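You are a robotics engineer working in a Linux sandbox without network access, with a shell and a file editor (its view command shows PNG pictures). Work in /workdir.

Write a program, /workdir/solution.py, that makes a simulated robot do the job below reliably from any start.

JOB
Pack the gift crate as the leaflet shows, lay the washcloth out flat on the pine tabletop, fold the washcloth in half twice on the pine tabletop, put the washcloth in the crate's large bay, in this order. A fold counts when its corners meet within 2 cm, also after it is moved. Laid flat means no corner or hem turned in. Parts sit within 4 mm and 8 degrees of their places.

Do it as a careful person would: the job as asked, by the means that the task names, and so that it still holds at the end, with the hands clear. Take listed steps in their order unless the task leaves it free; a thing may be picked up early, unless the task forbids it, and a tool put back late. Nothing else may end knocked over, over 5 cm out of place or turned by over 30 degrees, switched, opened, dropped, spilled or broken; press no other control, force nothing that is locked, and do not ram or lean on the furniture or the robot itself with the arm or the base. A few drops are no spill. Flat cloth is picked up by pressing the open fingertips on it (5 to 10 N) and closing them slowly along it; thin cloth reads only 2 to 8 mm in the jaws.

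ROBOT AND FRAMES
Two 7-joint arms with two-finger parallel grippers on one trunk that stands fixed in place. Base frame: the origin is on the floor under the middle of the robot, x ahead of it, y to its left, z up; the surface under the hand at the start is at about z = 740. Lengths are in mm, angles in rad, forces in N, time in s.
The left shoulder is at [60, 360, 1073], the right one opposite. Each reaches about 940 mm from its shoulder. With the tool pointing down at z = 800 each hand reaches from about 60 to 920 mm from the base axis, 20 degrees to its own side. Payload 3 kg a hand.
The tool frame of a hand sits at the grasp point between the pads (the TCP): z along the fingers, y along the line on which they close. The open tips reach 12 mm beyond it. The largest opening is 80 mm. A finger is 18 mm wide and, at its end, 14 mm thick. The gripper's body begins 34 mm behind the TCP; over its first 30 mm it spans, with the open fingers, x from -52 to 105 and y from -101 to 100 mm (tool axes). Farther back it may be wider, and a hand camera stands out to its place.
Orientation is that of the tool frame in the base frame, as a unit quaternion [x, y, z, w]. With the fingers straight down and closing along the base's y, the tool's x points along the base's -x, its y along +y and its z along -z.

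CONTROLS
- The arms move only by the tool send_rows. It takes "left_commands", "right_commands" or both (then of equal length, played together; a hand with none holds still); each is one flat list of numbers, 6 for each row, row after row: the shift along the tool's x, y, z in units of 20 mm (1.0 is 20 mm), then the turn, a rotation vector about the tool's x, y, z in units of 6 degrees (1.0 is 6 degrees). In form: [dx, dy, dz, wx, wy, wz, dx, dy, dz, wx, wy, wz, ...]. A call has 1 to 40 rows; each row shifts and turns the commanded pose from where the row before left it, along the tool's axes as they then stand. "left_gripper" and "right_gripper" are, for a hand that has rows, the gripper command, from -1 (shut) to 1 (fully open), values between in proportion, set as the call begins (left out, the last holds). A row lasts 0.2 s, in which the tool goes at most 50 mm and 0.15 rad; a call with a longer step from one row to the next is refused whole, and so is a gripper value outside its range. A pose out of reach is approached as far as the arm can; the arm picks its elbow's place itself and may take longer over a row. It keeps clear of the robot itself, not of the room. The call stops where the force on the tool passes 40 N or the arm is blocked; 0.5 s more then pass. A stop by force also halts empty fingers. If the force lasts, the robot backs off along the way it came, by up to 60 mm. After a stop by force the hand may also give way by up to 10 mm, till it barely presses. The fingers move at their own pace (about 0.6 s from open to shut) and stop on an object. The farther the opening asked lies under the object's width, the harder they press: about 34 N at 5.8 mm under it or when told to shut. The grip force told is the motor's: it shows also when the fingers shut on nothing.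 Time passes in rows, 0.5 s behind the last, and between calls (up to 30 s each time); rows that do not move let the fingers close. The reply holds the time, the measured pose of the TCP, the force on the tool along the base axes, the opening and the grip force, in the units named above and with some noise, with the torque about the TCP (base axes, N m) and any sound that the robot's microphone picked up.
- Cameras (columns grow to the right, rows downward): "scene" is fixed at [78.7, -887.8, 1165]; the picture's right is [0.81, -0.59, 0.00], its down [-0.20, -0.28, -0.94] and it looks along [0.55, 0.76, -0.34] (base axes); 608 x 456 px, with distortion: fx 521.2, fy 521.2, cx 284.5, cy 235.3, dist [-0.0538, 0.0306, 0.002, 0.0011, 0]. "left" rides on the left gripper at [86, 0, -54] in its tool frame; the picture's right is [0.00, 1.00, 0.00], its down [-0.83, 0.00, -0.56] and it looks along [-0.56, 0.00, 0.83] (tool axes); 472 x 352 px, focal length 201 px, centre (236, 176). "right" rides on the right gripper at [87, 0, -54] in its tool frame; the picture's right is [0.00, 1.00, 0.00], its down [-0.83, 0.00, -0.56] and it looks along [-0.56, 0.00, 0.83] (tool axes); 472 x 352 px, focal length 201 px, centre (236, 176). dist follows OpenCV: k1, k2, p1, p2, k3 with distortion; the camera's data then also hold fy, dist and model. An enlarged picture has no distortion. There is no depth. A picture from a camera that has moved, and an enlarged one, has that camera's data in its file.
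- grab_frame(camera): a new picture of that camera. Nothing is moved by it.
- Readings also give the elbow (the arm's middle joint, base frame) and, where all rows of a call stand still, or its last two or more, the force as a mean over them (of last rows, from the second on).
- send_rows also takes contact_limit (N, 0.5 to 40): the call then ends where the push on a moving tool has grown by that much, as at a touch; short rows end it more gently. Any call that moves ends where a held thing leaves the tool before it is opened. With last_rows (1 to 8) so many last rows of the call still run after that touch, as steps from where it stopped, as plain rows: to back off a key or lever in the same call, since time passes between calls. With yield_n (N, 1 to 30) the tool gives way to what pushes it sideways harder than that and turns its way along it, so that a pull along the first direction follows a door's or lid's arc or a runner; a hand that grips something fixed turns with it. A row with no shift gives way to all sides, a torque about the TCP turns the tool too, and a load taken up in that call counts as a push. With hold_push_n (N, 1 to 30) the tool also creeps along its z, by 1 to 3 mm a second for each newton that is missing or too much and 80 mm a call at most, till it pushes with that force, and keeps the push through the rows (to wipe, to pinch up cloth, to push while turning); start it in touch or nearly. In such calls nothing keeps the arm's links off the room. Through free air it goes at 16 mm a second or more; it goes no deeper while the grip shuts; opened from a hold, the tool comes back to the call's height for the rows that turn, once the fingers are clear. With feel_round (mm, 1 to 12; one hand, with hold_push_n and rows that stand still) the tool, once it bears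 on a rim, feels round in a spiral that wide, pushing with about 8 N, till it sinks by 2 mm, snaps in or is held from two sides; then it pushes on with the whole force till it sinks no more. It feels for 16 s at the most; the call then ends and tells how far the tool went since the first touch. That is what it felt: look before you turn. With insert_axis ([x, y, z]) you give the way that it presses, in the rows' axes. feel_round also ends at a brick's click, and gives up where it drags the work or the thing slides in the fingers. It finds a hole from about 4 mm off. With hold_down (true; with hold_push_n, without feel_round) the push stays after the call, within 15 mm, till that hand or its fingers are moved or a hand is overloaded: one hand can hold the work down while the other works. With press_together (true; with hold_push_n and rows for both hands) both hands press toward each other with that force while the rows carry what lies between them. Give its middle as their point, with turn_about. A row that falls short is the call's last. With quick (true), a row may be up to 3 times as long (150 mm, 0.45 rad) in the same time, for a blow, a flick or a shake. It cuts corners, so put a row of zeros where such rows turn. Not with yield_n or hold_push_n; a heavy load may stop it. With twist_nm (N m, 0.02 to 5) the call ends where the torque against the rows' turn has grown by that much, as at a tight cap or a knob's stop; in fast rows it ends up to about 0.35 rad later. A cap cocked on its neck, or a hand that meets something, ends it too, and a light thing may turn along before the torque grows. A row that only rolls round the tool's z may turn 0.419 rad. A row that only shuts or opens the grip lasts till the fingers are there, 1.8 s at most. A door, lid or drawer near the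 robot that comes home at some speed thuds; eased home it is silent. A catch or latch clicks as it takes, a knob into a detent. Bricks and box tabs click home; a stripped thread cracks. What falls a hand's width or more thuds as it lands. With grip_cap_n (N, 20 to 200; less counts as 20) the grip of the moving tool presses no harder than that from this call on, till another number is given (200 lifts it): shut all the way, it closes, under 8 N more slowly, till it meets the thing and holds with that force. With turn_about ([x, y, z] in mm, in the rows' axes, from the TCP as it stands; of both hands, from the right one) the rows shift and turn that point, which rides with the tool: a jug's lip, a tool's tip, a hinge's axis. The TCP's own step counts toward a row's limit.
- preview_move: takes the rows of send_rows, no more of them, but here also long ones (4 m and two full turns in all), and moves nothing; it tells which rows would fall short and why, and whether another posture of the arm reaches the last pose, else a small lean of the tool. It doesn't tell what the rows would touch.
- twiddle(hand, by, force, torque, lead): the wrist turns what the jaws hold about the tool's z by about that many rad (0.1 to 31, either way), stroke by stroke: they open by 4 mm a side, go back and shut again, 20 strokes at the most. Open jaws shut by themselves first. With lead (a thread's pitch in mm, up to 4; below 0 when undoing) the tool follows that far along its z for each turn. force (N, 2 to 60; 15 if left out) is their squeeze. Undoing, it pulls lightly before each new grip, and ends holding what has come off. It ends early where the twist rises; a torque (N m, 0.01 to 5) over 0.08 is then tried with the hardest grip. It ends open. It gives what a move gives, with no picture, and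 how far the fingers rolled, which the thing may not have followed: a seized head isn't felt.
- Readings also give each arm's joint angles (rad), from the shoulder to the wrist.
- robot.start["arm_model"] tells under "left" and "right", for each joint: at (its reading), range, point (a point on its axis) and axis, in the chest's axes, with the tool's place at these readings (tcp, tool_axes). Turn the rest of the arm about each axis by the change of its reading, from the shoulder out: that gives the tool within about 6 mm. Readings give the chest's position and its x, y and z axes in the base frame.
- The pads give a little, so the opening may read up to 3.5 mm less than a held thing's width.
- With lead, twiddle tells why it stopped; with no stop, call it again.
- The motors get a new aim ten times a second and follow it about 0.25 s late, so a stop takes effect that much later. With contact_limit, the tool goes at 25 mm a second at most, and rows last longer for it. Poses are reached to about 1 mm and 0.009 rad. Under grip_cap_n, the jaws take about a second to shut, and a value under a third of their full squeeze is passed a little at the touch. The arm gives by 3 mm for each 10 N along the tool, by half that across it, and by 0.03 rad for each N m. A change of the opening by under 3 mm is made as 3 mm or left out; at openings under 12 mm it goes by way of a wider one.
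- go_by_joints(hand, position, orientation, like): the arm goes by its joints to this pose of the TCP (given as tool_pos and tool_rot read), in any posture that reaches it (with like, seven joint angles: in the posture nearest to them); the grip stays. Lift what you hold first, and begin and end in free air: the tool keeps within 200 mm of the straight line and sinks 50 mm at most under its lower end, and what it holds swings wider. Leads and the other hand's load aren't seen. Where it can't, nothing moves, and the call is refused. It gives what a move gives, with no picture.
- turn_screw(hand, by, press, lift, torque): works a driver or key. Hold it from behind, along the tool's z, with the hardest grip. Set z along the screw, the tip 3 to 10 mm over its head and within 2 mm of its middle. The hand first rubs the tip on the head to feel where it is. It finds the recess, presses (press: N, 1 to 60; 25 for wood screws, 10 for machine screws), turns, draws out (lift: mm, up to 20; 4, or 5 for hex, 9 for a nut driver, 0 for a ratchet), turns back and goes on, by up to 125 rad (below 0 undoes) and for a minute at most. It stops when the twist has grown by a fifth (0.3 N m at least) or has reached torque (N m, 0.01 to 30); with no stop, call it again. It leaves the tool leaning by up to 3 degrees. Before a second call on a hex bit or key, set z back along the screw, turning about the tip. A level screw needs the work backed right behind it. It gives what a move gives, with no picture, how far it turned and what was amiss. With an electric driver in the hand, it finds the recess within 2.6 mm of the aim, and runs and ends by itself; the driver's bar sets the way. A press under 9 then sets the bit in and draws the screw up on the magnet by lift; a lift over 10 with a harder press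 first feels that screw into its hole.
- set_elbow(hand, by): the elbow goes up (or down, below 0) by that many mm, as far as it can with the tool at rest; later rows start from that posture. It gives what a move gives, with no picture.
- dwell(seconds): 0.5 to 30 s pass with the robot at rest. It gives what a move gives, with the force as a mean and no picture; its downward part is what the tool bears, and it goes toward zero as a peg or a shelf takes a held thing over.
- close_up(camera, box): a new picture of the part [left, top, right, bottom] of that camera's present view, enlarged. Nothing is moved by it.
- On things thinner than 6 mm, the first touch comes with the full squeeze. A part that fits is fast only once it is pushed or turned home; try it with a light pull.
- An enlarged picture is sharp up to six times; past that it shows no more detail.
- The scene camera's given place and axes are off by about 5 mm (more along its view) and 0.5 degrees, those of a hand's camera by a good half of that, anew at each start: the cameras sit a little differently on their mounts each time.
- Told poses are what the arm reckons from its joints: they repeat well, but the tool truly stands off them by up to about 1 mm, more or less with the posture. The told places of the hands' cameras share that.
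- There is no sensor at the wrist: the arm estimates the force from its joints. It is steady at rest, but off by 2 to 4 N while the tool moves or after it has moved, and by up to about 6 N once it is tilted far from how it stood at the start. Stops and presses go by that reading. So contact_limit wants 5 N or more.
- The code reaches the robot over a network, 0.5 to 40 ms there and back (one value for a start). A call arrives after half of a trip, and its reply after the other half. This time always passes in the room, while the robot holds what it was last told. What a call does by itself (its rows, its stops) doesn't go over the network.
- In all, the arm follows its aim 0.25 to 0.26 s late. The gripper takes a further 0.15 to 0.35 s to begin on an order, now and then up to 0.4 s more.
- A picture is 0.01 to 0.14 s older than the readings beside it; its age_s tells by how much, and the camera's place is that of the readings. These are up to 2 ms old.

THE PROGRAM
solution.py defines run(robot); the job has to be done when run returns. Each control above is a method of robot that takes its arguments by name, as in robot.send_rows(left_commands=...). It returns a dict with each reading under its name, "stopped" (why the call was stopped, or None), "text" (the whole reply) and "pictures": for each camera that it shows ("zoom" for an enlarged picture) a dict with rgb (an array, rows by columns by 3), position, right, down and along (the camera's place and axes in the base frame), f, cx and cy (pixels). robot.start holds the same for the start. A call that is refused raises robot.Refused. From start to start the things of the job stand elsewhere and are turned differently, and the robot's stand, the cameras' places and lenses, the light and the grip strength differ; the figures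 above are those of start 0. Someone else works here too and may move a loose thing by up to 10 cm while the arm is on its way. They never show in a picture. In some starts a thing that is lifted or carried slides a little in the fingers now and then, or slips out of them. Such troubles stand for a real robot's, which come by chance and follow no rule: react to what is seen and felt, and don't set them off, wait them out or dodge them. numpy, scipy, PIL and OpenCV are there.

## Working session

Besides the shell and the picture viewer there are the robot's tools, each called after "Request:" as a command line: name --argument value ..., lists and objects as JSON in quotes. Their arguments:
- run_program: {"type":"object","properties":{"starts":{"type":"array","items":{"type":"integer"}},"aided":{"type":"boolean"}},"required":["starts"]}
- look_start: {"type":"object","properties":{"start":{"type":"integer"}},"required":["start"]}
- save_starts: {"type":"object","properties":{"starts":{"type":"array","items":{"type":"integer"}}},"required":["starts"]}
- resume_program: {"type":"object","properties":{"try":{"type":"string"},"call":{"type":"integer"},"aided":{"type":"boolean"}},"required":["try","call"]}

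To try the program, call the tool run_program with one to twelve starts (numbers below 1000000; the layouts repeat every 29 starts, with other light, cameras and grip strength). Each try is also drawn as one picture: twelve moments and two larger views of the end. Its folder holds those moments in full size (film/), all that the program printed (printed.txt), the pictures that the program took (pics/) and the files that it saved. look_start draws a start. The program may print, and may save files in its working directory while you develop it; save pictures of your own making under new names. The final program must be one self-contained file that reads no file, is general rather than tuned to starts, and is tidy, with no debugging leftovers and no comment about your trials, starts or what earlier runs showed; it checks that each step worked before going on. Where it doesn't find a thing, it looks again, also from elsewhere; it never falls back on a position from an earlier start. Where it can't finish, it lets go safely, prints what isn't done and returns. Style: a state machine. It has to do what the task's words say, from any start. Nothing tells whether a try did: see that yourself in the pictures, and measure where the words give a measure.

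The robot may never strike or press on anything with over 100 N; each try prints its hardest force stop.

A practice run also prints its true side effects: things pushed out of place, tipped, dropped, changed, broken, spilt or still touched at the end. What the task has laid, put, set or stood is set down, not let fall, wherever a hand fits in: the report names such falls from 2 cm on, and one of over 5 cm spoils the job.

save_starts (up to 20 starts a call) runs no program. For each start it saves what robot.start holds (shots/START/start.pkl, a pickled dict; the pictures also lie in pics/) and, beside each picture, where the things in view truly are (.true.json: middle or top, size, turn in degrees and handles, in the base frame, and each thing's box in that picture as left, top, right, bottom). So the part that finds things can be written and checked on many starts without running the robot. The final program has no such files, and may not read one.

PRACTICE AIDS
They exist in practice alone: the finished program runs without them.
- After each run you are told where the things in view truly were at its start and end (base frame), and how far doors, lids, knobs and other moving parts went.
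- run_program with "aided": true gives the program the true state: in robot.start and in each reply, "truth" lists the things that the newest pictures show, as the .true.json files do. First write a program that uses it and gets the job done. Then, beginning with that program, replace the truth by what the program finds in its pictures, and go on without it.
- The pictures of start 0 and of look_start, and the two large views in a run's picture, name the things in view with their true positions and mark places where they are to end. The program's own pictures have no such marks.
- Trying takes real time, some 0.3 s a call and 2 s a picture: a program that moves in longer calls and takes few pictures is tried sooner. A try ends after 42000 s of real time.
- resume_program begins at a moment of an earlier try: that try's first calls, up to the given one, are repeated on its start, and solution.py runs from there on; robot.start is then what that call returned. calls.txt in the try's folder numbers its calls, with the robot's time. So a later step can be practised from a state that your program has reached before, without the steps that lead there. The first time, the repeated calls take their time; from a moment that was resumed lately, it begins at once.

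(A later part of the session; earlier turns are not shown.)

View /workdir/tmp/a.png

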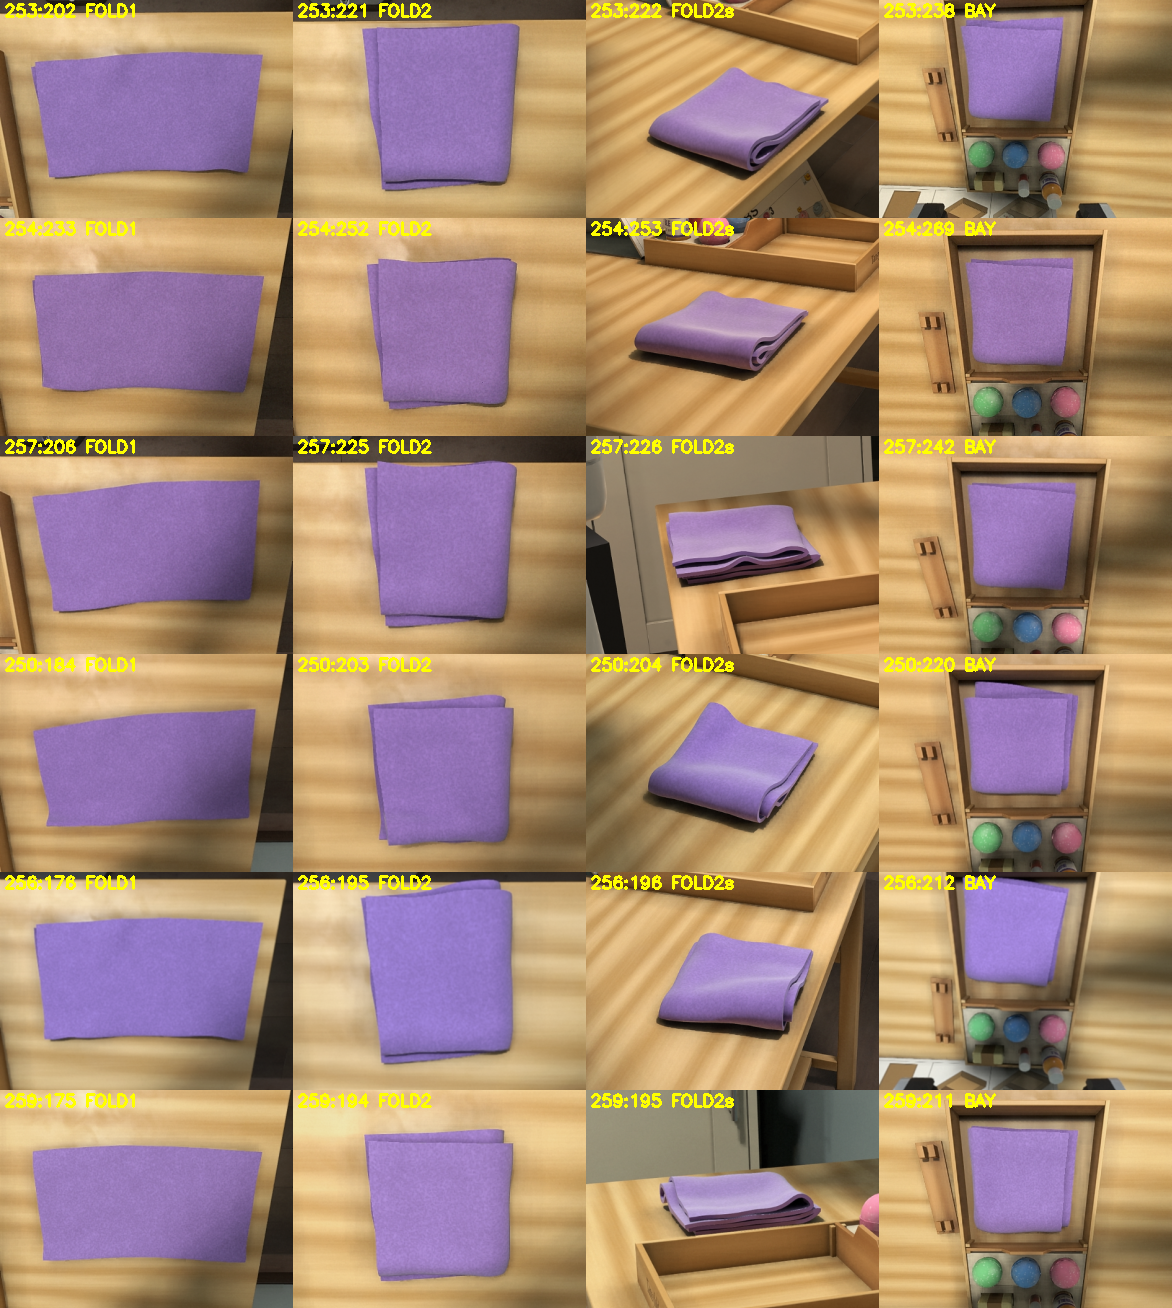

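```bash
cd /workdir && cmp solution.py tmp/sol_031.py && echo same && wc -l solution.py && ls
```

```text
same
2274 solution.py
build.sh
dev
mont.py
pics
runs
shots
show.py
solution.py
src
start0
tmp
tr.py
```

```bash
cd /workdir && cat src/h_cloth.py
```

```text
# ---------------------------------------------------------------- handling the washcloth

class Cloth:
    """The ways of looking at the washcloth, pushing it about and taking hold of it."""
    LEANS = sorted(itertools.product(range(-45, 46, 5), repeat=2), key=np.linalg.norm)
    SIGNS = {"right": -1, "left": 1}
    OVERHANG = 31.0     # beyond the table's left edge, for a grip on its two faces

    def __init__(self, scene):
        self.scene, self.arms, self.crate = scene, scene.arms, scene.crate
        skin = Gripper.skin(60)
        self.body = skin[skin[:, 2] <= -34]

    @property
    def table(self):
        return self.scene.table

    def room(self, pose):
        return clearance(pose.place(self.body), self.scene.bodies()).min()

    def stance(self, hand, xy, height, yaw, level=False):
        """The most upright pose in reach that keeps the hand's body clear, or None; `level` keeps both tips as high."""
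        poses = (Pose(at(xy, height), yaw, heading(yaw) * pitch + heading(yaw + 90) * roll)
                 for pitch, roll in self.LEANS if not (level and roll))
        return next((pose for pose in poses if reach_left(hand, pose) >= 0 and self.room(pose) > 7), None)

    def lead(self, paths, **options):
        """Move the hands along their paths, all the way."""
        if any(pose is None for path in paths.values() for pose in path):
            raise Trouble("the washcloth is out of reach")
        stopped = self.arms.move(paths, **options)
        if stopped:
            raise Trouble(f"a move with the washcloth fell short: {stopped}")

    def approach(self, poses, gap):
        """Bring the hands over everything and down to these poses."""
        skin, bodies = Gripper.skin(80), self.scene.bodies()

        def way(hand, pose):
            now = self.arms.pose(hand).raised_to(max(100.0, self.arms.height(hand)))
            return [now] + route(now, pose.raised_to(100), skin, bodies)

        self.lead({hand: way(hand, pose) if pose else [None] for hand, pose in poses.items()}, gap=gap)
        self.lead({hand: [pose.shifted(UP * 25), pose] for hand, pose in poses.items()}, step=[46, 20])

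    def look_from(self, xy, height):
        """Put the left hand's camera straight above the place."""
        now, pose = self.arms.pose("left"), Pose(at(xy, height), 0, (-14, 0))
        pose = pose.shifted(-(pose.rot @ CAMERA)[:2])
        pose = leaned_to_reach("left", pose.shifted((max(0.0, 420 - pose.pos[0]), 0)))
        self.lead({"left": [now.raised_to(max(130.0, self.arms.height("left"))), pose]}, gap=80, rest=1)
        self.arms.relax("left")

    def outline(self, low, high, height=3.0):
        view = self.arms.look("left", rectangle((low + high) / 2, (high - low) / 2, TABLE_Z + height))
        return Shape(view, self.scene.white["left"], Grid(low, high, np.max(high - low) / 450), height)

    def survey(self, height=3.0):
        """Find the washcloth, from more than one place if need be, and take its outline from above."""
        table, trouble = self.table, None
        grid = Grid((table.near - 80, table.right), (table.near + 620, table.left + 80), 2.0)
        for ahead, aside in ((140, 200), (300, 200), (140, 480)):
            self.look_from((table.near + ahead, table.left - aside), 320)
            try:
                line = Shape(self.arms.look("left"), self.scene.white["left"], grid, height).line
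                return self.outline(line.min(0) - 25, line.max(0) + 25, height)
            except Trouble as unseen:
                trouble = unseen
        raise trouble

    def corner_at(self, xy, height):
        """Measure a corner that is about here from straight above."""
        self.look_from(xy, 190)
        corner = self.outline(np.subtract(xy, 110), np.add(xy, 110), height).corner_near(xy)
        if corner is None or np.linalg.norm(corner.tip - xy) > 40:
            raise Trouble("the washcloth's corner is not where it should be")
        return corner.tip

    def slide(self, start, end, yaw=0.0, turn=0.0, gap=80, height=21.0, push=7, rows=4):
        """Press on the cloth with the left fingertips and slide it over the table."""
        pose = self.stance("left", start, height, yaw, level=True) or Pose(at(start, height), yaw)
        self.approach({"left": pose}, gap)
        self.arms.wait("left", rows, hold_push_n=push)
        pose = self.arms.pose("left")
        lean = heading(yaw + turn) * (pose.lean @ heading(yaw))
        self.lead({"left": [Pose(np.r_[end, pose.pos[2]], yaw + turn, lean)]}, step=14, hold_push_n=push)

    def pinch(self, poses, gap, push, rows=4):
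        """Press the open fingertips down and close them on the cloth."""
        self.approach(poses, gap)
        self.arms.wait(list(poses), rows, hold_push_n=push)
        self.arms.shut(list(poses), 0, 200, hold_push_n=push)
        self.check_hold(poses)

    def holds(self, hand, least=1.0):
        return least < self.arms.gap(hand) < 27

    def check_hold(self, hands, least=1.0):
        for hand in hands:
            if not self.holds(hand, least):
                raise Trouble(f"the {hand} hand has no proper hold of the washcloth")

    def grip_faces(self, x, layers):
        """Take what hangs over the table's left edge between the left jaws, one above and one below."""
        grip = Pose(at((x, self.table.left + TIP + 5), 2.0 * layers), 0, (0, -90))
        beside = grip.shifted((0, 34))
        while reach_left("left", beside) < 0 and beside.pos[0] > x - 100:
            beside = beside.shifted((-10, 0))
        over = Pose(beside.pos + (0, -10, 150), 0, (0, -45))
        self.lead({"left": [over, beside.shifted(UP * 60), beside, grip.shifted((0, 10))]},
                  step=[46, 46, 30, 20], gap=80)
        if self.arms.move({"left": grip}, step=5, contact_limit=9):
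            self.arms.move({"left": self.arms.pose("left").shifted((0, 5))})
        self.arms.shut("left", 0, 200)
        self.check_hold(["left"], 2.5 * layers - 1.3)

    def withdraw(self, hands):
        """Open the hands and take them clear."""
        self.arms.wait(hands, 2, gap=60)
        back = {hand: self.arms.pose(hand).shifted(-30 * self.arms.pose(hand).rot[:, 2]) for hand in hands}
        self.arms.move({hand: [pose, pose.raised_to(max(160.0, pose.pos[2] - TABLE_Z))] for hand, pose in back.items()})
        if "right" in hands:
            self.scene.park("right")
        elif self.holds("right"):
            self.arms.move({"left": self.arms.pose("left").shifted((0, 120))})

    def let_go(self):
        """Lower what the hands still hold onto the table, and take them clear."""
        holding = [hand for hand in HANDS if self.holds(hand) and self.arms.height(hand) > 70]
        if len(holding) < 2:
            self.withdraw([hand for hand in HANDS if hand not in holding])
        if holding:
            aside = 0.0 if "right" in holding else self.table.left - 200 - self.arms.pose("left").pos[1]
            over = {hand: self.arms.pose(hand).raised_to(max(250.0, self.arms.height(hand))) for hand in holding}
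            ahead = max(self.table.near + 150, 560.0)
            self.arms.move({hand: [pose, pose.shifted((0, aside)),
                                   self.stance(hand, (ahead, pose.pos[1] + aside), 55, pose.yaw) or pose.raised_to(70)]
                            for hand, pose in over.items()}, step=25)
            self.withdraw(holding)


class Folder(Cloth):
    """The steps that lay the washcloth flat, fold it twice and put it in the bay."""
    INSET = 28.0        # from a corner's tip to the pinch
    GRIP_FROM_CORNER = 60.0
    FARTHEST = 830.0    # the x that the left hand reaches on the table
    PACKET_PRESS = dict(gap=68, height=35.0, push=11, rows=8)      # firm enough that the four layers slide as one
    FLIP_SHIFT = -6.0
    FLIP = ((122, 45, -75), (80, 92, -50), (25, 150, -10), (-45, 190, 25), (-100, 222, 38), (-100, 223, 38),
            (-50, 175, 30), (10, 138, 10), (-75, 100, 25), (-122, 55, 30), (-136, 35, 30))
    STOW = ((-115, 195, -45), (-110, 160, -45), (-50, 120, -45), (5, 95, -45), (30, 72, -45), (42, 57, -45))

    def __init__(self, scene):
        super().__init__(scene)
        self.laid_ends = None   # where the hands last left what they took for a hem; None while it lies in a heap
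        self.twist = 0.0        # how far the packet has still to be turned before it is stowed

    def crate_side(self):
        return placed(rectangle((0, 0), Crate.HALF, 0.0), self.crate.spot)[:, 1].max()

    def lane(self):
        """The line along which both hands lay the cloth down: as far from the crate as the right hand reaches."""
        far = max(self.table.near, 370) + SIDE
        lanes = self.table.left - np.arange(175.0, 206.0, 10.0)
        return next((y for y in lanes if self.stance("right", (far, y - 120), 25, 90)), lanes[-1])

    def abreast(self, stops, lane, span, yaws):
        """Paths for the two hands, side by side through the stops (x, height)."""
        return {hand: [self.stance(hand, (x, lane + sign * span / 2), height, yaws[hand]) for x, height in stops]
                for hand, sign in self.SIGNS.items()}

    def farthest(self, x, y, height, yaw):
        """The largest x up to the given one that the right hand reaches."""
        return next((x - back for back in range(0, 200, 10) if self.stance("right", (x - back, y), height, yaw)), x)

    def release(self, hands, gap, sweep):
        self.arms.wait(hands, 2, gap=gap)
        poses = {hand: leaned_to_reach(hand, self.arms.pose(hand).shifted(sweep), 20) for hand in hands}
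        dips = {hand: UP * 0.6 * gap * abs(pose.rot[2, 1]) for hand, pose in poses.items()}     # of the lower fingertip
        self.arms.move({hand: [self.arms.pose(hand).shifted(dips[hand] / 2), pose.shifted(dips[hand]),
                               pose.raised_to(160)]
                        for hand, pose in poses.items()}, step=[15, 15, 40])
        self.scene.park("right")

    def corner_grip(self, hand, corner):
        """The pose that straddles a corner, and the yaw with which the hand then lays it down as a far corner."""
        liked, low_high = (100, -150)[hand == "left"], yaw_range(hand, corner.tip)
        for yaw in sorted(allowed_yaws(hand, corner.tip, corner.inward, 180), key=lambda yaw: abs(yaw - liked)):
            pose = self.stance(hand, corner.tip + self.INSET * heading(corner.inward), 18, yaw, level=True)
            last = yaw + wrap(-135 * self.SIGNS[hand] - corner.inward)
            if pose and low_high[0] < last < low_high[1]:
                return pose, last
        return None, None

    def shake_out(self, shape):
        """Let the cloth hang from its trailing tip and lay it down again, till it has hung from one corner alone."""
        begin = np.array([max(self.table.near + 60, 400), self.crate_side() + 90])
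        end = np.array([min(begin[0] + 290, self.FARTHEST - 20), self.table.left - 50])
        held = shape.middle
        for _ in range(4):
            corners = sorted((corner for corner in shape.corners() if corner.tip[1] > self.crate_side() + 35),
                             key=lambda corner: 12 * min(corner.flaw, 7.0) - np.linalg.norm(corner.tip - held))
            grips = [self.corner_grip("left", corner) for corner in corners]
            pose, yaw = next((grip for grip in grips if grip[0]), (self.stance("left", shape.middle, 36, -90), -90))
            self.pinch({"left": pose}, 66, 6, 12)
            path = [self.stance("left", begin + (end - begin) * share, height, yaw)
                    for share, height in ((0.3, 420), (0, 420), (0.8, 80), (1, 50))]
            self.lead({"left": [pose.raised_to(240)] + path}, step=[36, 36, 25, 28, 20])
            single, held = self.arms.gap("left") < 5, end
            self.release(["left"], 80, (8, 8, 25))
            shape = self.survey()
            if single and np.linalg.norm(shape.line - end, axis=1).max() > 1.1 * SIDE:
                break
        self.laid_ends = []
        return shape

    def is_handy(self, right, left, span, abreast):
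        """Whether the ends lie so far apart, and so far abreast, and the right hand reaches its own."""
        apart = left.tip - right.tip
        return np.linalg.norm(apart) > span and apart[1] > abreast and self.corner_grip("right", right)[0] is not None

    def offer_hem(self, shape):
        """Choose a hem and arrange it so that each hand can take one end; returns the ends."""
        heap, crumpled = self.laid_ends is None, shape.is_crumpled()
        right, left = shape.slack_hem() if heap else shape.taut_hem(self.laid_ends)
        ahead, aside, best_facing = (200, 180, -20) if crumpled else (110, 140, -45)
        middle = np.array([max(self.table.near + ahead, 450), self.table.left - aside])
        for _ in range(4):
            facing = wrap(bearing(left.tip - right.tip) - 90)
            if abs(facing + 30) <= 70 and (crumpled or self.is_handy(right, left, 240, 90)):
                break
            turn = np.clip(wrap(best_facing - facing), -100, 100)
            self.slide(shape.middle, middle, -turn / 2 - 45, turn)
            places = middle + ([right.tip, left.tip] - shape.middle) @ about_z(turn)[:2, :2].T
            shape = self.survey()
            right, left = shape.pair_near(places)
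        if crumpled and not self.is_handy(right, left, 0.9 * SIDE, 110):
            handy = np.array([max(self.table.near + 50, 400), self.crate_side() + 76])
            yaw = min(allowed_yaws("left", right.tip, right.inward, 180), key=lambda yaw: abs(yaw + 60))
            self.slide(right.tip + 26 * heading(right.inward), handy, yaw, -115 - yaw, gap=4)
            shape, tip = self.survey(), handy + self.INSET * heading(-115)
            if heap:
                right, left = shape.corner_near(tip), shape.corner_near(left.tip, 40)
            else:
                right, left = shape.pair_near(np.array([tip, tip + SIDE * unit(left.tip - tip)]))
        if not self.is_handy(right, left, 200, 30):
            raise Trouble("the hands cannot both get at the hem")
        return right, left

    def take_hem(self, shape):
        """Pinch both ends of a hem; returns the yaws with which the hands hold it across the table."""
        right, left = self.offer_hem(shape)
        right_pose, right_yaw = self.corner_grip("right", right)
        left_pose, left_yaw = self.corner_grip("left", left)
        if left_pose is None:
            self.laid_ends = [right.tip, left.tip]
        self.pinch({"left": left_pose}, 66, 5)
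        aside = np.r_[15 * heading(bearing(left.tip - right.tip) + 100), 30]        # room for the other arm
        self.arms.move({"left": Pose(left_pose.pos + aside, left_pose.yaw, left_pose.lean + (0, -28))})
        self.pinch({"right": right_pose}, 64, 5)
        return {"right": right_yaw, "left": left_yaw}

    def span(self):
        return np.linalg.norm(self.arms.pose("left").pos - self.arms.pose("right").pos)

    def spread(self, shape):
        """Lift the cloth by one hem till it hangs free, and lay it down moving away from the robot."""
        yaws, lane, near = self.take_hem(shape), self.lane(), self.table.near
        slack, taut = (self.abreast([(max(near + 60, 420), 335)], lane, span, yaws)
                       for span in (min(self.span(), SIDE - 70), SIDE - 45))
        self.lead({hand: [self.arms.pose(hand).raised_to(130)] + slack[hand] for hand in HANDS}, step=36)
        self.arms.move({hand: taut[hand][0] or slack[hand] for hand in HANDS}, step=4, contact_limit=8)
        self.check_hold(HANDS)
        span = self.span() - 4
        end = self.farthest(max(near, 410) + SIDE, lane - span / 2, 52, yaws["right"])
        begin = max(end - 350, near - 60, 360)
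        stops = (begin, 325), (begin, 300), (begin + 40, 230), (end - 90, 75), (end - 20, 62), (end, 52)
        self.lead(self.abreast(stops, lane, span, yaws), step=[20, 8, 25, 25, 22, 15])
        self.laid_ends = [self.arms.pose(hand).pos[:2] for hand in self.SIGNS]
        self.release(HANDS, 80, (10, 0, 25))

    def smooth(self):
        """Draw the cloth out by its far hem till it lies flat and wholly on the table; returns its outline."""
        shape = self.survey()
        for _ in range(3):
            if shape.is_crumpled() and shape.line[:, 0].min() > self.table.near + 5:
                break
            far, rolled = shape.quad()[1:3].mean(0), SIDE - shape.sides()[[0, 2]].min()
            ahead = max(np.clip(3 * rolled - 20, 25, 70), self.table.near + 20 + SIDE - far[0])
            aside = np.clip(0.0, self.crate_side() + 12 - shape.line[:, 1].min(),
                            self.table.left - 8 - shape.line[:, 1].max())
            self.slide(far - (45, 0), (min(far[0] + ahead - 45, self.FARTHEST), far[1] + aside))
            shape = self.survey()
            if shape.is_flat() and self.table.holds(shape.line).all() or not shape.is_open():
                break
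        if shape.is_open():
            self.laid_ends = []
        return shape

    def fold_once(self, shape):
        """Lift the flat cloth by the ends of its middle line, so that the halves hang together, and lay it down."""
        tips, near = shape.tips(), self.table.near
        halves = np.linalg.norm(tips[[1, 2]] - tips[[0, 3]], axis=1) / 2 + 2
        for _ in range(3):
            ends = [tips[far] + unit(tips[close] - tips[far]) * half
                    for (close, far), half in zip(((0, 1), (3, 2)), halves)]
            across = unit(ends[1] - ends[0])
            places = {"right": ends[0] + 36 * across, "left": ends[1] - 36 * across}
            yaws = {"right": bearing(across), "left": bearing(across) - 180}
            back = next((back for back in range(0, 140, 10)
                         if self.stance("right", places["right"] - (back, 0), 20, yaws["right"], level=True)), 140)
            if not back:
                break
            start = tips[[0, 3]].mean(0) + (max(45, near + back + 25 - tips[0, 0]), 0)
            self.slide(start, start - (back + 5, 0))
            tips = self.survey().tips()
        self.pinch({hand: self.stance(hand, places[hand], 20, yaws[hand], level=True) for hand in HANDS}, 46, 7)
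        lane, span, yaws = self.lane(), np.linalg.norm(places["left"] - places["right"]), {"right": 90, "left": -90}
        end = self.farthest(max(near + 175, 590), lane - span / 2, 34, 90)
        begin = max(end - 230, near - 40, 365)
        graze = (145, 118) if begin > near - 30 else (115, 95)
        stops = (begin, 165), (begin + 10, graze[0]), (begin + 90, graze[1]), (end - 35, 48), (end, 34)
        paths = self.abreast(stops, lane, span, yaws)
        self.lead({hand: [self.arms.pose(hand).raised_to(150), paths[hand][0]] for hand in HANDS}, step=22, rest=3)
        self.lead({hand: paths[hand][1:] for hand in HANDS}, step=18)
        self.release(HANDS, 40, (45, 0, 4))

    def fold_twice(self, shape):
        """Take the strip's left end by its faces and turn it over onto the right end."""
        right, _, _, left = shape.tips()
        edge, half = self.table.left + self.OVERHANG, np.linalg.norm(left - right) / 2
        x = np.clip(left[0], max(self.table.near + 18, 410), max(self.table.near + 18, 470))
        for _ in range(3):
            skew = bearing(left - right) - 90
            self.slide(left + 65 * heading(skew) - 80 * heading(skew + 90), (x + 65, edge - 80),
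                       skew - 90, -skew, 60, 26)
            right, left = self.corner_at((x, edge - 2 * half), 6.0), self.corner_at((x, edge), 0.0)
            if abs(left[1] - edge) < 8 and abs(left[0] - right[0]) < 15:
                break
        x = left[0] + self.GRIP_FROM_CORNER
        self.grip_faces(x, 2)
        shares = np.interp([aside for aside, _, _ in self.FLIP], (-122, 122), (1, 0))
        shift = right[0] - left[0] + self.FLIP_SHIFT
        path = [Pose(at((x + shift * share, right[1] + SIDE / 2 + aside), height), 0, (0, lean))
                for share, (aside, height, lean) in zip(shares, self.FLIP)]
        self.lead({"left": [self.cleared(pose) for pose in path]}, step=20)
        self.arms.wait("left", gap=30)
        pose, self.twist = self.arms.pose("left"), -90.0
        self.arms.move({"left": [self.cleared(pose.shifted((0, -25, 12))), Pose(pose.pos + (0, -25, 130))]},
                       step=[10, 40])

    def cleared(self, pose):
        """The pose, raised as far as the hand's body needs to pass the crate."""
        bodies = self.crate.solids() + self.crate.contents()
        while clearance(pose.place(self.body), bodies).min() < 2:
            pose = pose.shifted(UP * 3)
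        return pose

    def stow(self, shape):
        """Turn the packet's open side over the table's edge, take it there, and draw it over the wall into the bay."""
        quad, edge = shape.quad(), self.table.left + self.OVERHANG
        skew = bearing(quad[3] - quad[0]) - 90
        x, half = max(quad[0, 0], self.table.near + 28), SIDE / 4
        start = quad[0] + half * (heading(skew) + heading(skew + 90))
        self.slide(start, (x + half, edge - half), skew, self.twist - skew, **self.PACKET_PRESS)
        self.twist = 0.0
        corner = self.corner_at((x, edge), 8.0)
        if abs(corner[1] - edge) > 7:
            self.slide(corner + (half, -half), (corner[0] + half, edge - half), -90, 0, **self.PACKET_PRESS)
            corner = self.corner_at((corner[0], edge), 8.0)
        x = corner[0] + self.GRIP_FROM_CORNER
        self.grip_faces(x, 4)
        rise = [Pose(at((x, self.table.left + aside), height), 0, (0, lean))
                for aside, height, lean in ((10, 60, -85), (-20, 130, -75), (-100, 195, -70))]
        yaw, along = self.crate.spot[2], Crate.BAY[0] + self.GRIP_FROM_CORNER - half
        path = [Pose(placed((along, aside, height), self.crate.spot), yaw, heading(yaw + 90) * lean)
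                for aside, height, lean in self.STOW]
        self.lead({"left": rise + path[:1]}, step=25, rest=3)
        self.lead({"left": path[1:]}, step=16)
        self.arms.wait("left", gap=30)
        pose, aside = self.arms.pose("left"), np.r_[heading(yaw + 90), 0]
        self.arms.move({"left": [pose.shifted(20 * aside + 14 * UP), pose.shifted(35 * aside + 45 * UP),
                                 Pose(pose.pos + 35 * aside + 130 * UP, 0, (-14, 0))]}, step=[10, 15, 40])

    def view_bay(self):
        bay = placed(np.r_[Crate.BAY, 0.0], self.crate.spot)[:2]
        self.look_from(bay, 260)
        self.scene.sight_crate("left", 7.0)
        return self.outline(bay - 170, bay + 170, 22.0)

    def in_bay(self, shape):
        own = own_frame(np.pad(shape.line, ((0, 0), (0, 1))), self.crate.spot)[:, :2]
        return box_distance(own - Crate.BAY, Crate.BAY_HALF).max() < 4
```

```bash
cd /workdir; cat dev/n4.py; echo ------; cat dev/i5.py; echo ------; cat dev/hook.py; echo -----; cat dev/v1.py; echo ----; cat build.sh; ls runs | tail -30
```

```text
# per run: own indices (RB,RT,LT,LB), flat skew, fold-1 offsets, fold-2 offsets
import glob,re,sys,numpy as np,ast
I=lambda a:','.join('%d'%v for v in a)
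for d in sorted(sum((glob.glob('runs/%s_*'%r) for r in sys.argv[1:]),[])):
    c=O=None; o=''
    for l in open(d+'/printed.txt'):
        if l.startswith('        cloth'): c=np.array(ast.literal_eval(l.split()[1]))
        if l.startswith('FLAT'): F=c
        if l.startswith('FOLD1'):
            q=np.argsort(c[:,1]); O=sorted(q[:2],key=lambda i:c[i,2])+sorted(q[2:],key=lambda i:-c[i,2]); k=c[O]; f=F[O]
            o=' own %s flatRT-RB %s LT-LB %s w %d,%d | R %s L %s w %d,%d x%d'%(''.join(map(str,O)),I((f[1]-f[0])[:2]),I((f[2]-f[3])[:2]),f[3,1]-f[0,1],f[2,1]-f[1,1],I((k[1]-k[0])[:2]),I((k[2]-k[3])[:2]),k[3,1]-k[0,1],k[2,1]-k[1,1],k[0,0])
        if l.startswith('FOLD2') and O: k=c[O]; o+=' | R %s L %s B %s top%s'%(I((k[1]-k[0])[:2]),I((k[2]-k[3])[:2]),I((k[3]-k[0])[:2]),l.split()[-1][:2]); break
    if o: print(d[5:].replace('start',''),o)
------
# corner offsets call by call from FOLD1 on
import glob,re,sys,numpy as np,ast
I=lambda a:','.join('%d'%v for v in a)
for s in sys.argv[2].split(','):
    d='runs/%s_start%s'%(sys.argv[1],s); c=O=None; o=[]; last=None
    for l in open(d+'/printed.txt'):
        m=re.match(r'  #(\d+) t\S+ L\[(\d+)\].*? g(\S+)',l)
        if m: call='%s[%s]g%.0f'%(m[1],m[2],float(m[3]))
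        if l.startswith('        cloth'):
            c=np.array(ast.literal_eval(l.split()[1]))
            if O is not None:
                k=c[O]; t=(I(k[1]-k[0]),I(k[2]-k[3]),I(k[3]-k[0]))
                if last is None or abs(k-last).max()>2: o.append('%s R%s L%s B%s'%(call,*t)); last=k
        if l.startswith('FOLD1'): q=np.argsort(c[:,1]); O=sorted(q[:2],key=lambda i:c[i,2])+sorted(q[2:],key=lambda i:-c[i,2])
    print(s,' | '.join(o))
------

np.set_printoptions(precision=1,suppress=True,linewidth=170,legacy='1.25')
import functools,traceback
def _wrap(cls,name,after=None,before=None):
    f=getattr(cls,name)
    @functools.wraps(f)
    def g(s,*a,**k):
        if before: before(s,*a)
        r=f(s,*a,**k)
        if after: after(s,r,*a)
        return r
    setattr(cls,name,g)
def side(R,c,r=190):
    v=View(R.start['pictures']['scene']); px=v.pixels(c); s=r*v.f/np.linalg.norm(c-v.pos)
    try: R.close_up(camera='scene',box=[int(max(0,px[0]-s)),int(max(0,px[1]-s*.75)),int(min(607,px[0]+s)),int(min(455,px[1]+s*.75))])
    except R.Refused: pass
_O=[]
def cloth_log(R,tag,pic=True):
    t=R.truth.get('washcloth')
    if not t: return
    if pic: side(R,np.array(t['centre']),170); t=R.truth['washcloth']
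    c=np.array(t['own_corners'])
    if tag=='FOLD1' or not _O:
        o=np.argsort(c[:,1]); _O[:]=sorted(o[:2],key=lambda i:c[i,2])+sorted(o[2:],key=lambda i:-c[i,2])
    c=c[_O]; I=lambda a:str(np.round(a).astype(int).tolist()).replace(' ','')
    if tag=='FOLD1': print(tag,I(c[1]-c[0]),I(c[2]-c[3]),'top',t['top_z']-740)
    elif tag=='FLAT': print(tag,t['lies_open'],t['top_z']-740)
    else: print(tag,I(c[1:]-c[0]),'max %.0f'%np.linalg.norm(c[:,None,:2]-c[:,:2],axis=2).max(),'top',t['top_z']-740)
_wrap(Packer,'plan',lambda s,r:print('PLAN',*((r.part.name,type(r.part).__name__,r.hand,r.pitch,r.width,round(r.take.yaw),'->',round(r.leave.yaw),round(r.leave.lean@heading(r.leave.yaw)),r.final,r.goal) if r else ())))
_wrap(Scene,'examine',lambda s,r,p:print('EXAM',p.name,getattr(p.posture,'tilt',0)//1,p.spot))
_wrap(Packer,'lower',lambda s,r,*a:print('DEPTH',s.move.part.name,round(r,1)))
_wrap(Part,'measure',lambda s,r,*a:print('  meas',s.name,a[1],r[0],round(r[1],2)))
_wrap(Part,'shows_at',lambda s,r,*a:print('  shows',s.name,round(float(r),2)))
_wrap(Crate,'measure',lambda s,r,*a:print('  crate',r[0],round(r[1],2)))
_wrap(Crate,'calibrate',lambda s,r,*a:print('CAL',r[0],r[1][:3],np.degrees(r[1][3:]),round(r[2],2)))
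_wrap(Scene,'sight_left_edge',lambda s,r,*a:print('BOUNDS',np.array(list(vars(s.table).values())+list(vars(s.leaflet).values()))))
_wrap(Cloth,'survey',lambda s,r,*a:print('SHAPE %.2f'%(r.area/SIDE**2),r.sides().round(),r.misses(r.quad()).round()))
_wrap(Cloth,'corner_at',lambda s,r,*a:print('  corner',r))
_wrap(Folder,"view_bay",lambda s,r,*a:print("INBAY %.2f"%(r.area/SIDE**2),r.sides().round(),r.misses(r.quad()).round(),s.in_bay(r)))
_wrap(Cloth,'check_hold',before=lambda s,hands,*a:print('HOLD',[s.arms.gap(h) for h in hands]))
_wrap(Cloth,'grip_faces',before=lambda s,x,n:n==4 and cloth_log(s.arms.robot,'TWIST',False))
_wrap(Job,'confirm',before=lambda s,step,*a:Job.STEPS.index(step) and cloth_log(s.robot,(0,'FLAT','FOLD1','FOLD2','BAY')[Job.STEPS.index(step)]))
def variant(J,n): pass
def run(robot):
    try:
        J=Job(Tracer(robot)); variant(J,_start_no()); J.run()
    except Exception: print('CRASH',traceback.format_exc())
    finally: print('CPU',round(_tm.process_time())); _pad()
-----
def cloth_only(J):
    def skip():
        for p in J.scene.parts: p.packed=True
        J.confirm("pack the crate"); J.scene.park("right"); return J.spread
    skip.__name__='skip'; J.find_parts=skip
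def fail_once(J,name):
    f=getattr(J,name); done=[]
    def g():
        r=f()
        if done: return r
        done.append(1); print('FORCED',name); J.shape=J.folder.survey(6.0); return J.shake_out
    g.__name__=name; setattr(J,name,g)
def time_limit(J,t):
    f=J.free_hands
    def free_hands(): return J.give_up if J.arms.now['time']>t else f()
    J.free_hands=free_hands
def variant(J,n):
    cloth_only(J); time_limit(J,480)
    v={112:'A stow',131:'DR stow',73:'AR fold_twice',125:'D stow',58:'AR stow',117:'D stow',128:'DR stow',122:'A stow',121:'DR fold_once',118:'AR',124:'A fold_once',126:'DR stow'}[n].split(); print('VARIANT',v)
    if v[1:]: fail_once(J,v[1])
    if 'D' in v[0]: Folder.shake_yaw=lambda s,y:y+180 if y<-60 else y-180
    if 'R' in v[0]:
        Folder.FLIP_SHIFT=-1.0; gf=Cloth.grip_faces
        def g(s,x,n):
            gf(s,x,n)
            if n==4:
                s.lead({'left':[Pose(at((x,s.table.left+5),25),0,(0,-75)),Pose(at((x,s.table.left-15),42),0,(0,-45))]},step=15)
                s.arms.wait('left',2,gap=24); s.arms.wait('left',gap=0); s.check_hold(['left'],8.7); cloth_log(s.arms.robot,'REGRIP')
        Cloth.grip_faces=g
----
#!/bin/bash
# dev build: build.sh [variant file]; final: build.sh final
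cd /workdir
if [ "$1" = final ]; then cat src/*.py > solution.py; else cat src/*.py dev/trace.py dev/hook.py $1 > solution.py; fi
python3 -c "import solution" && wc -l solution.py
029_start241
029_start242
029_start244
029_start245
029_start246
029_start247
030_start250
030_start251
030_start252
030_start253
030_start254
030_start255
030_start256
030_start257
030_start258
030_start259
030_start260
030_start261
031_start262
031_start263
031_start264
031_start265
031_start266
031_start267
031_start268
031_start269
031_start270
031_start271
031_start272
031_start273
```

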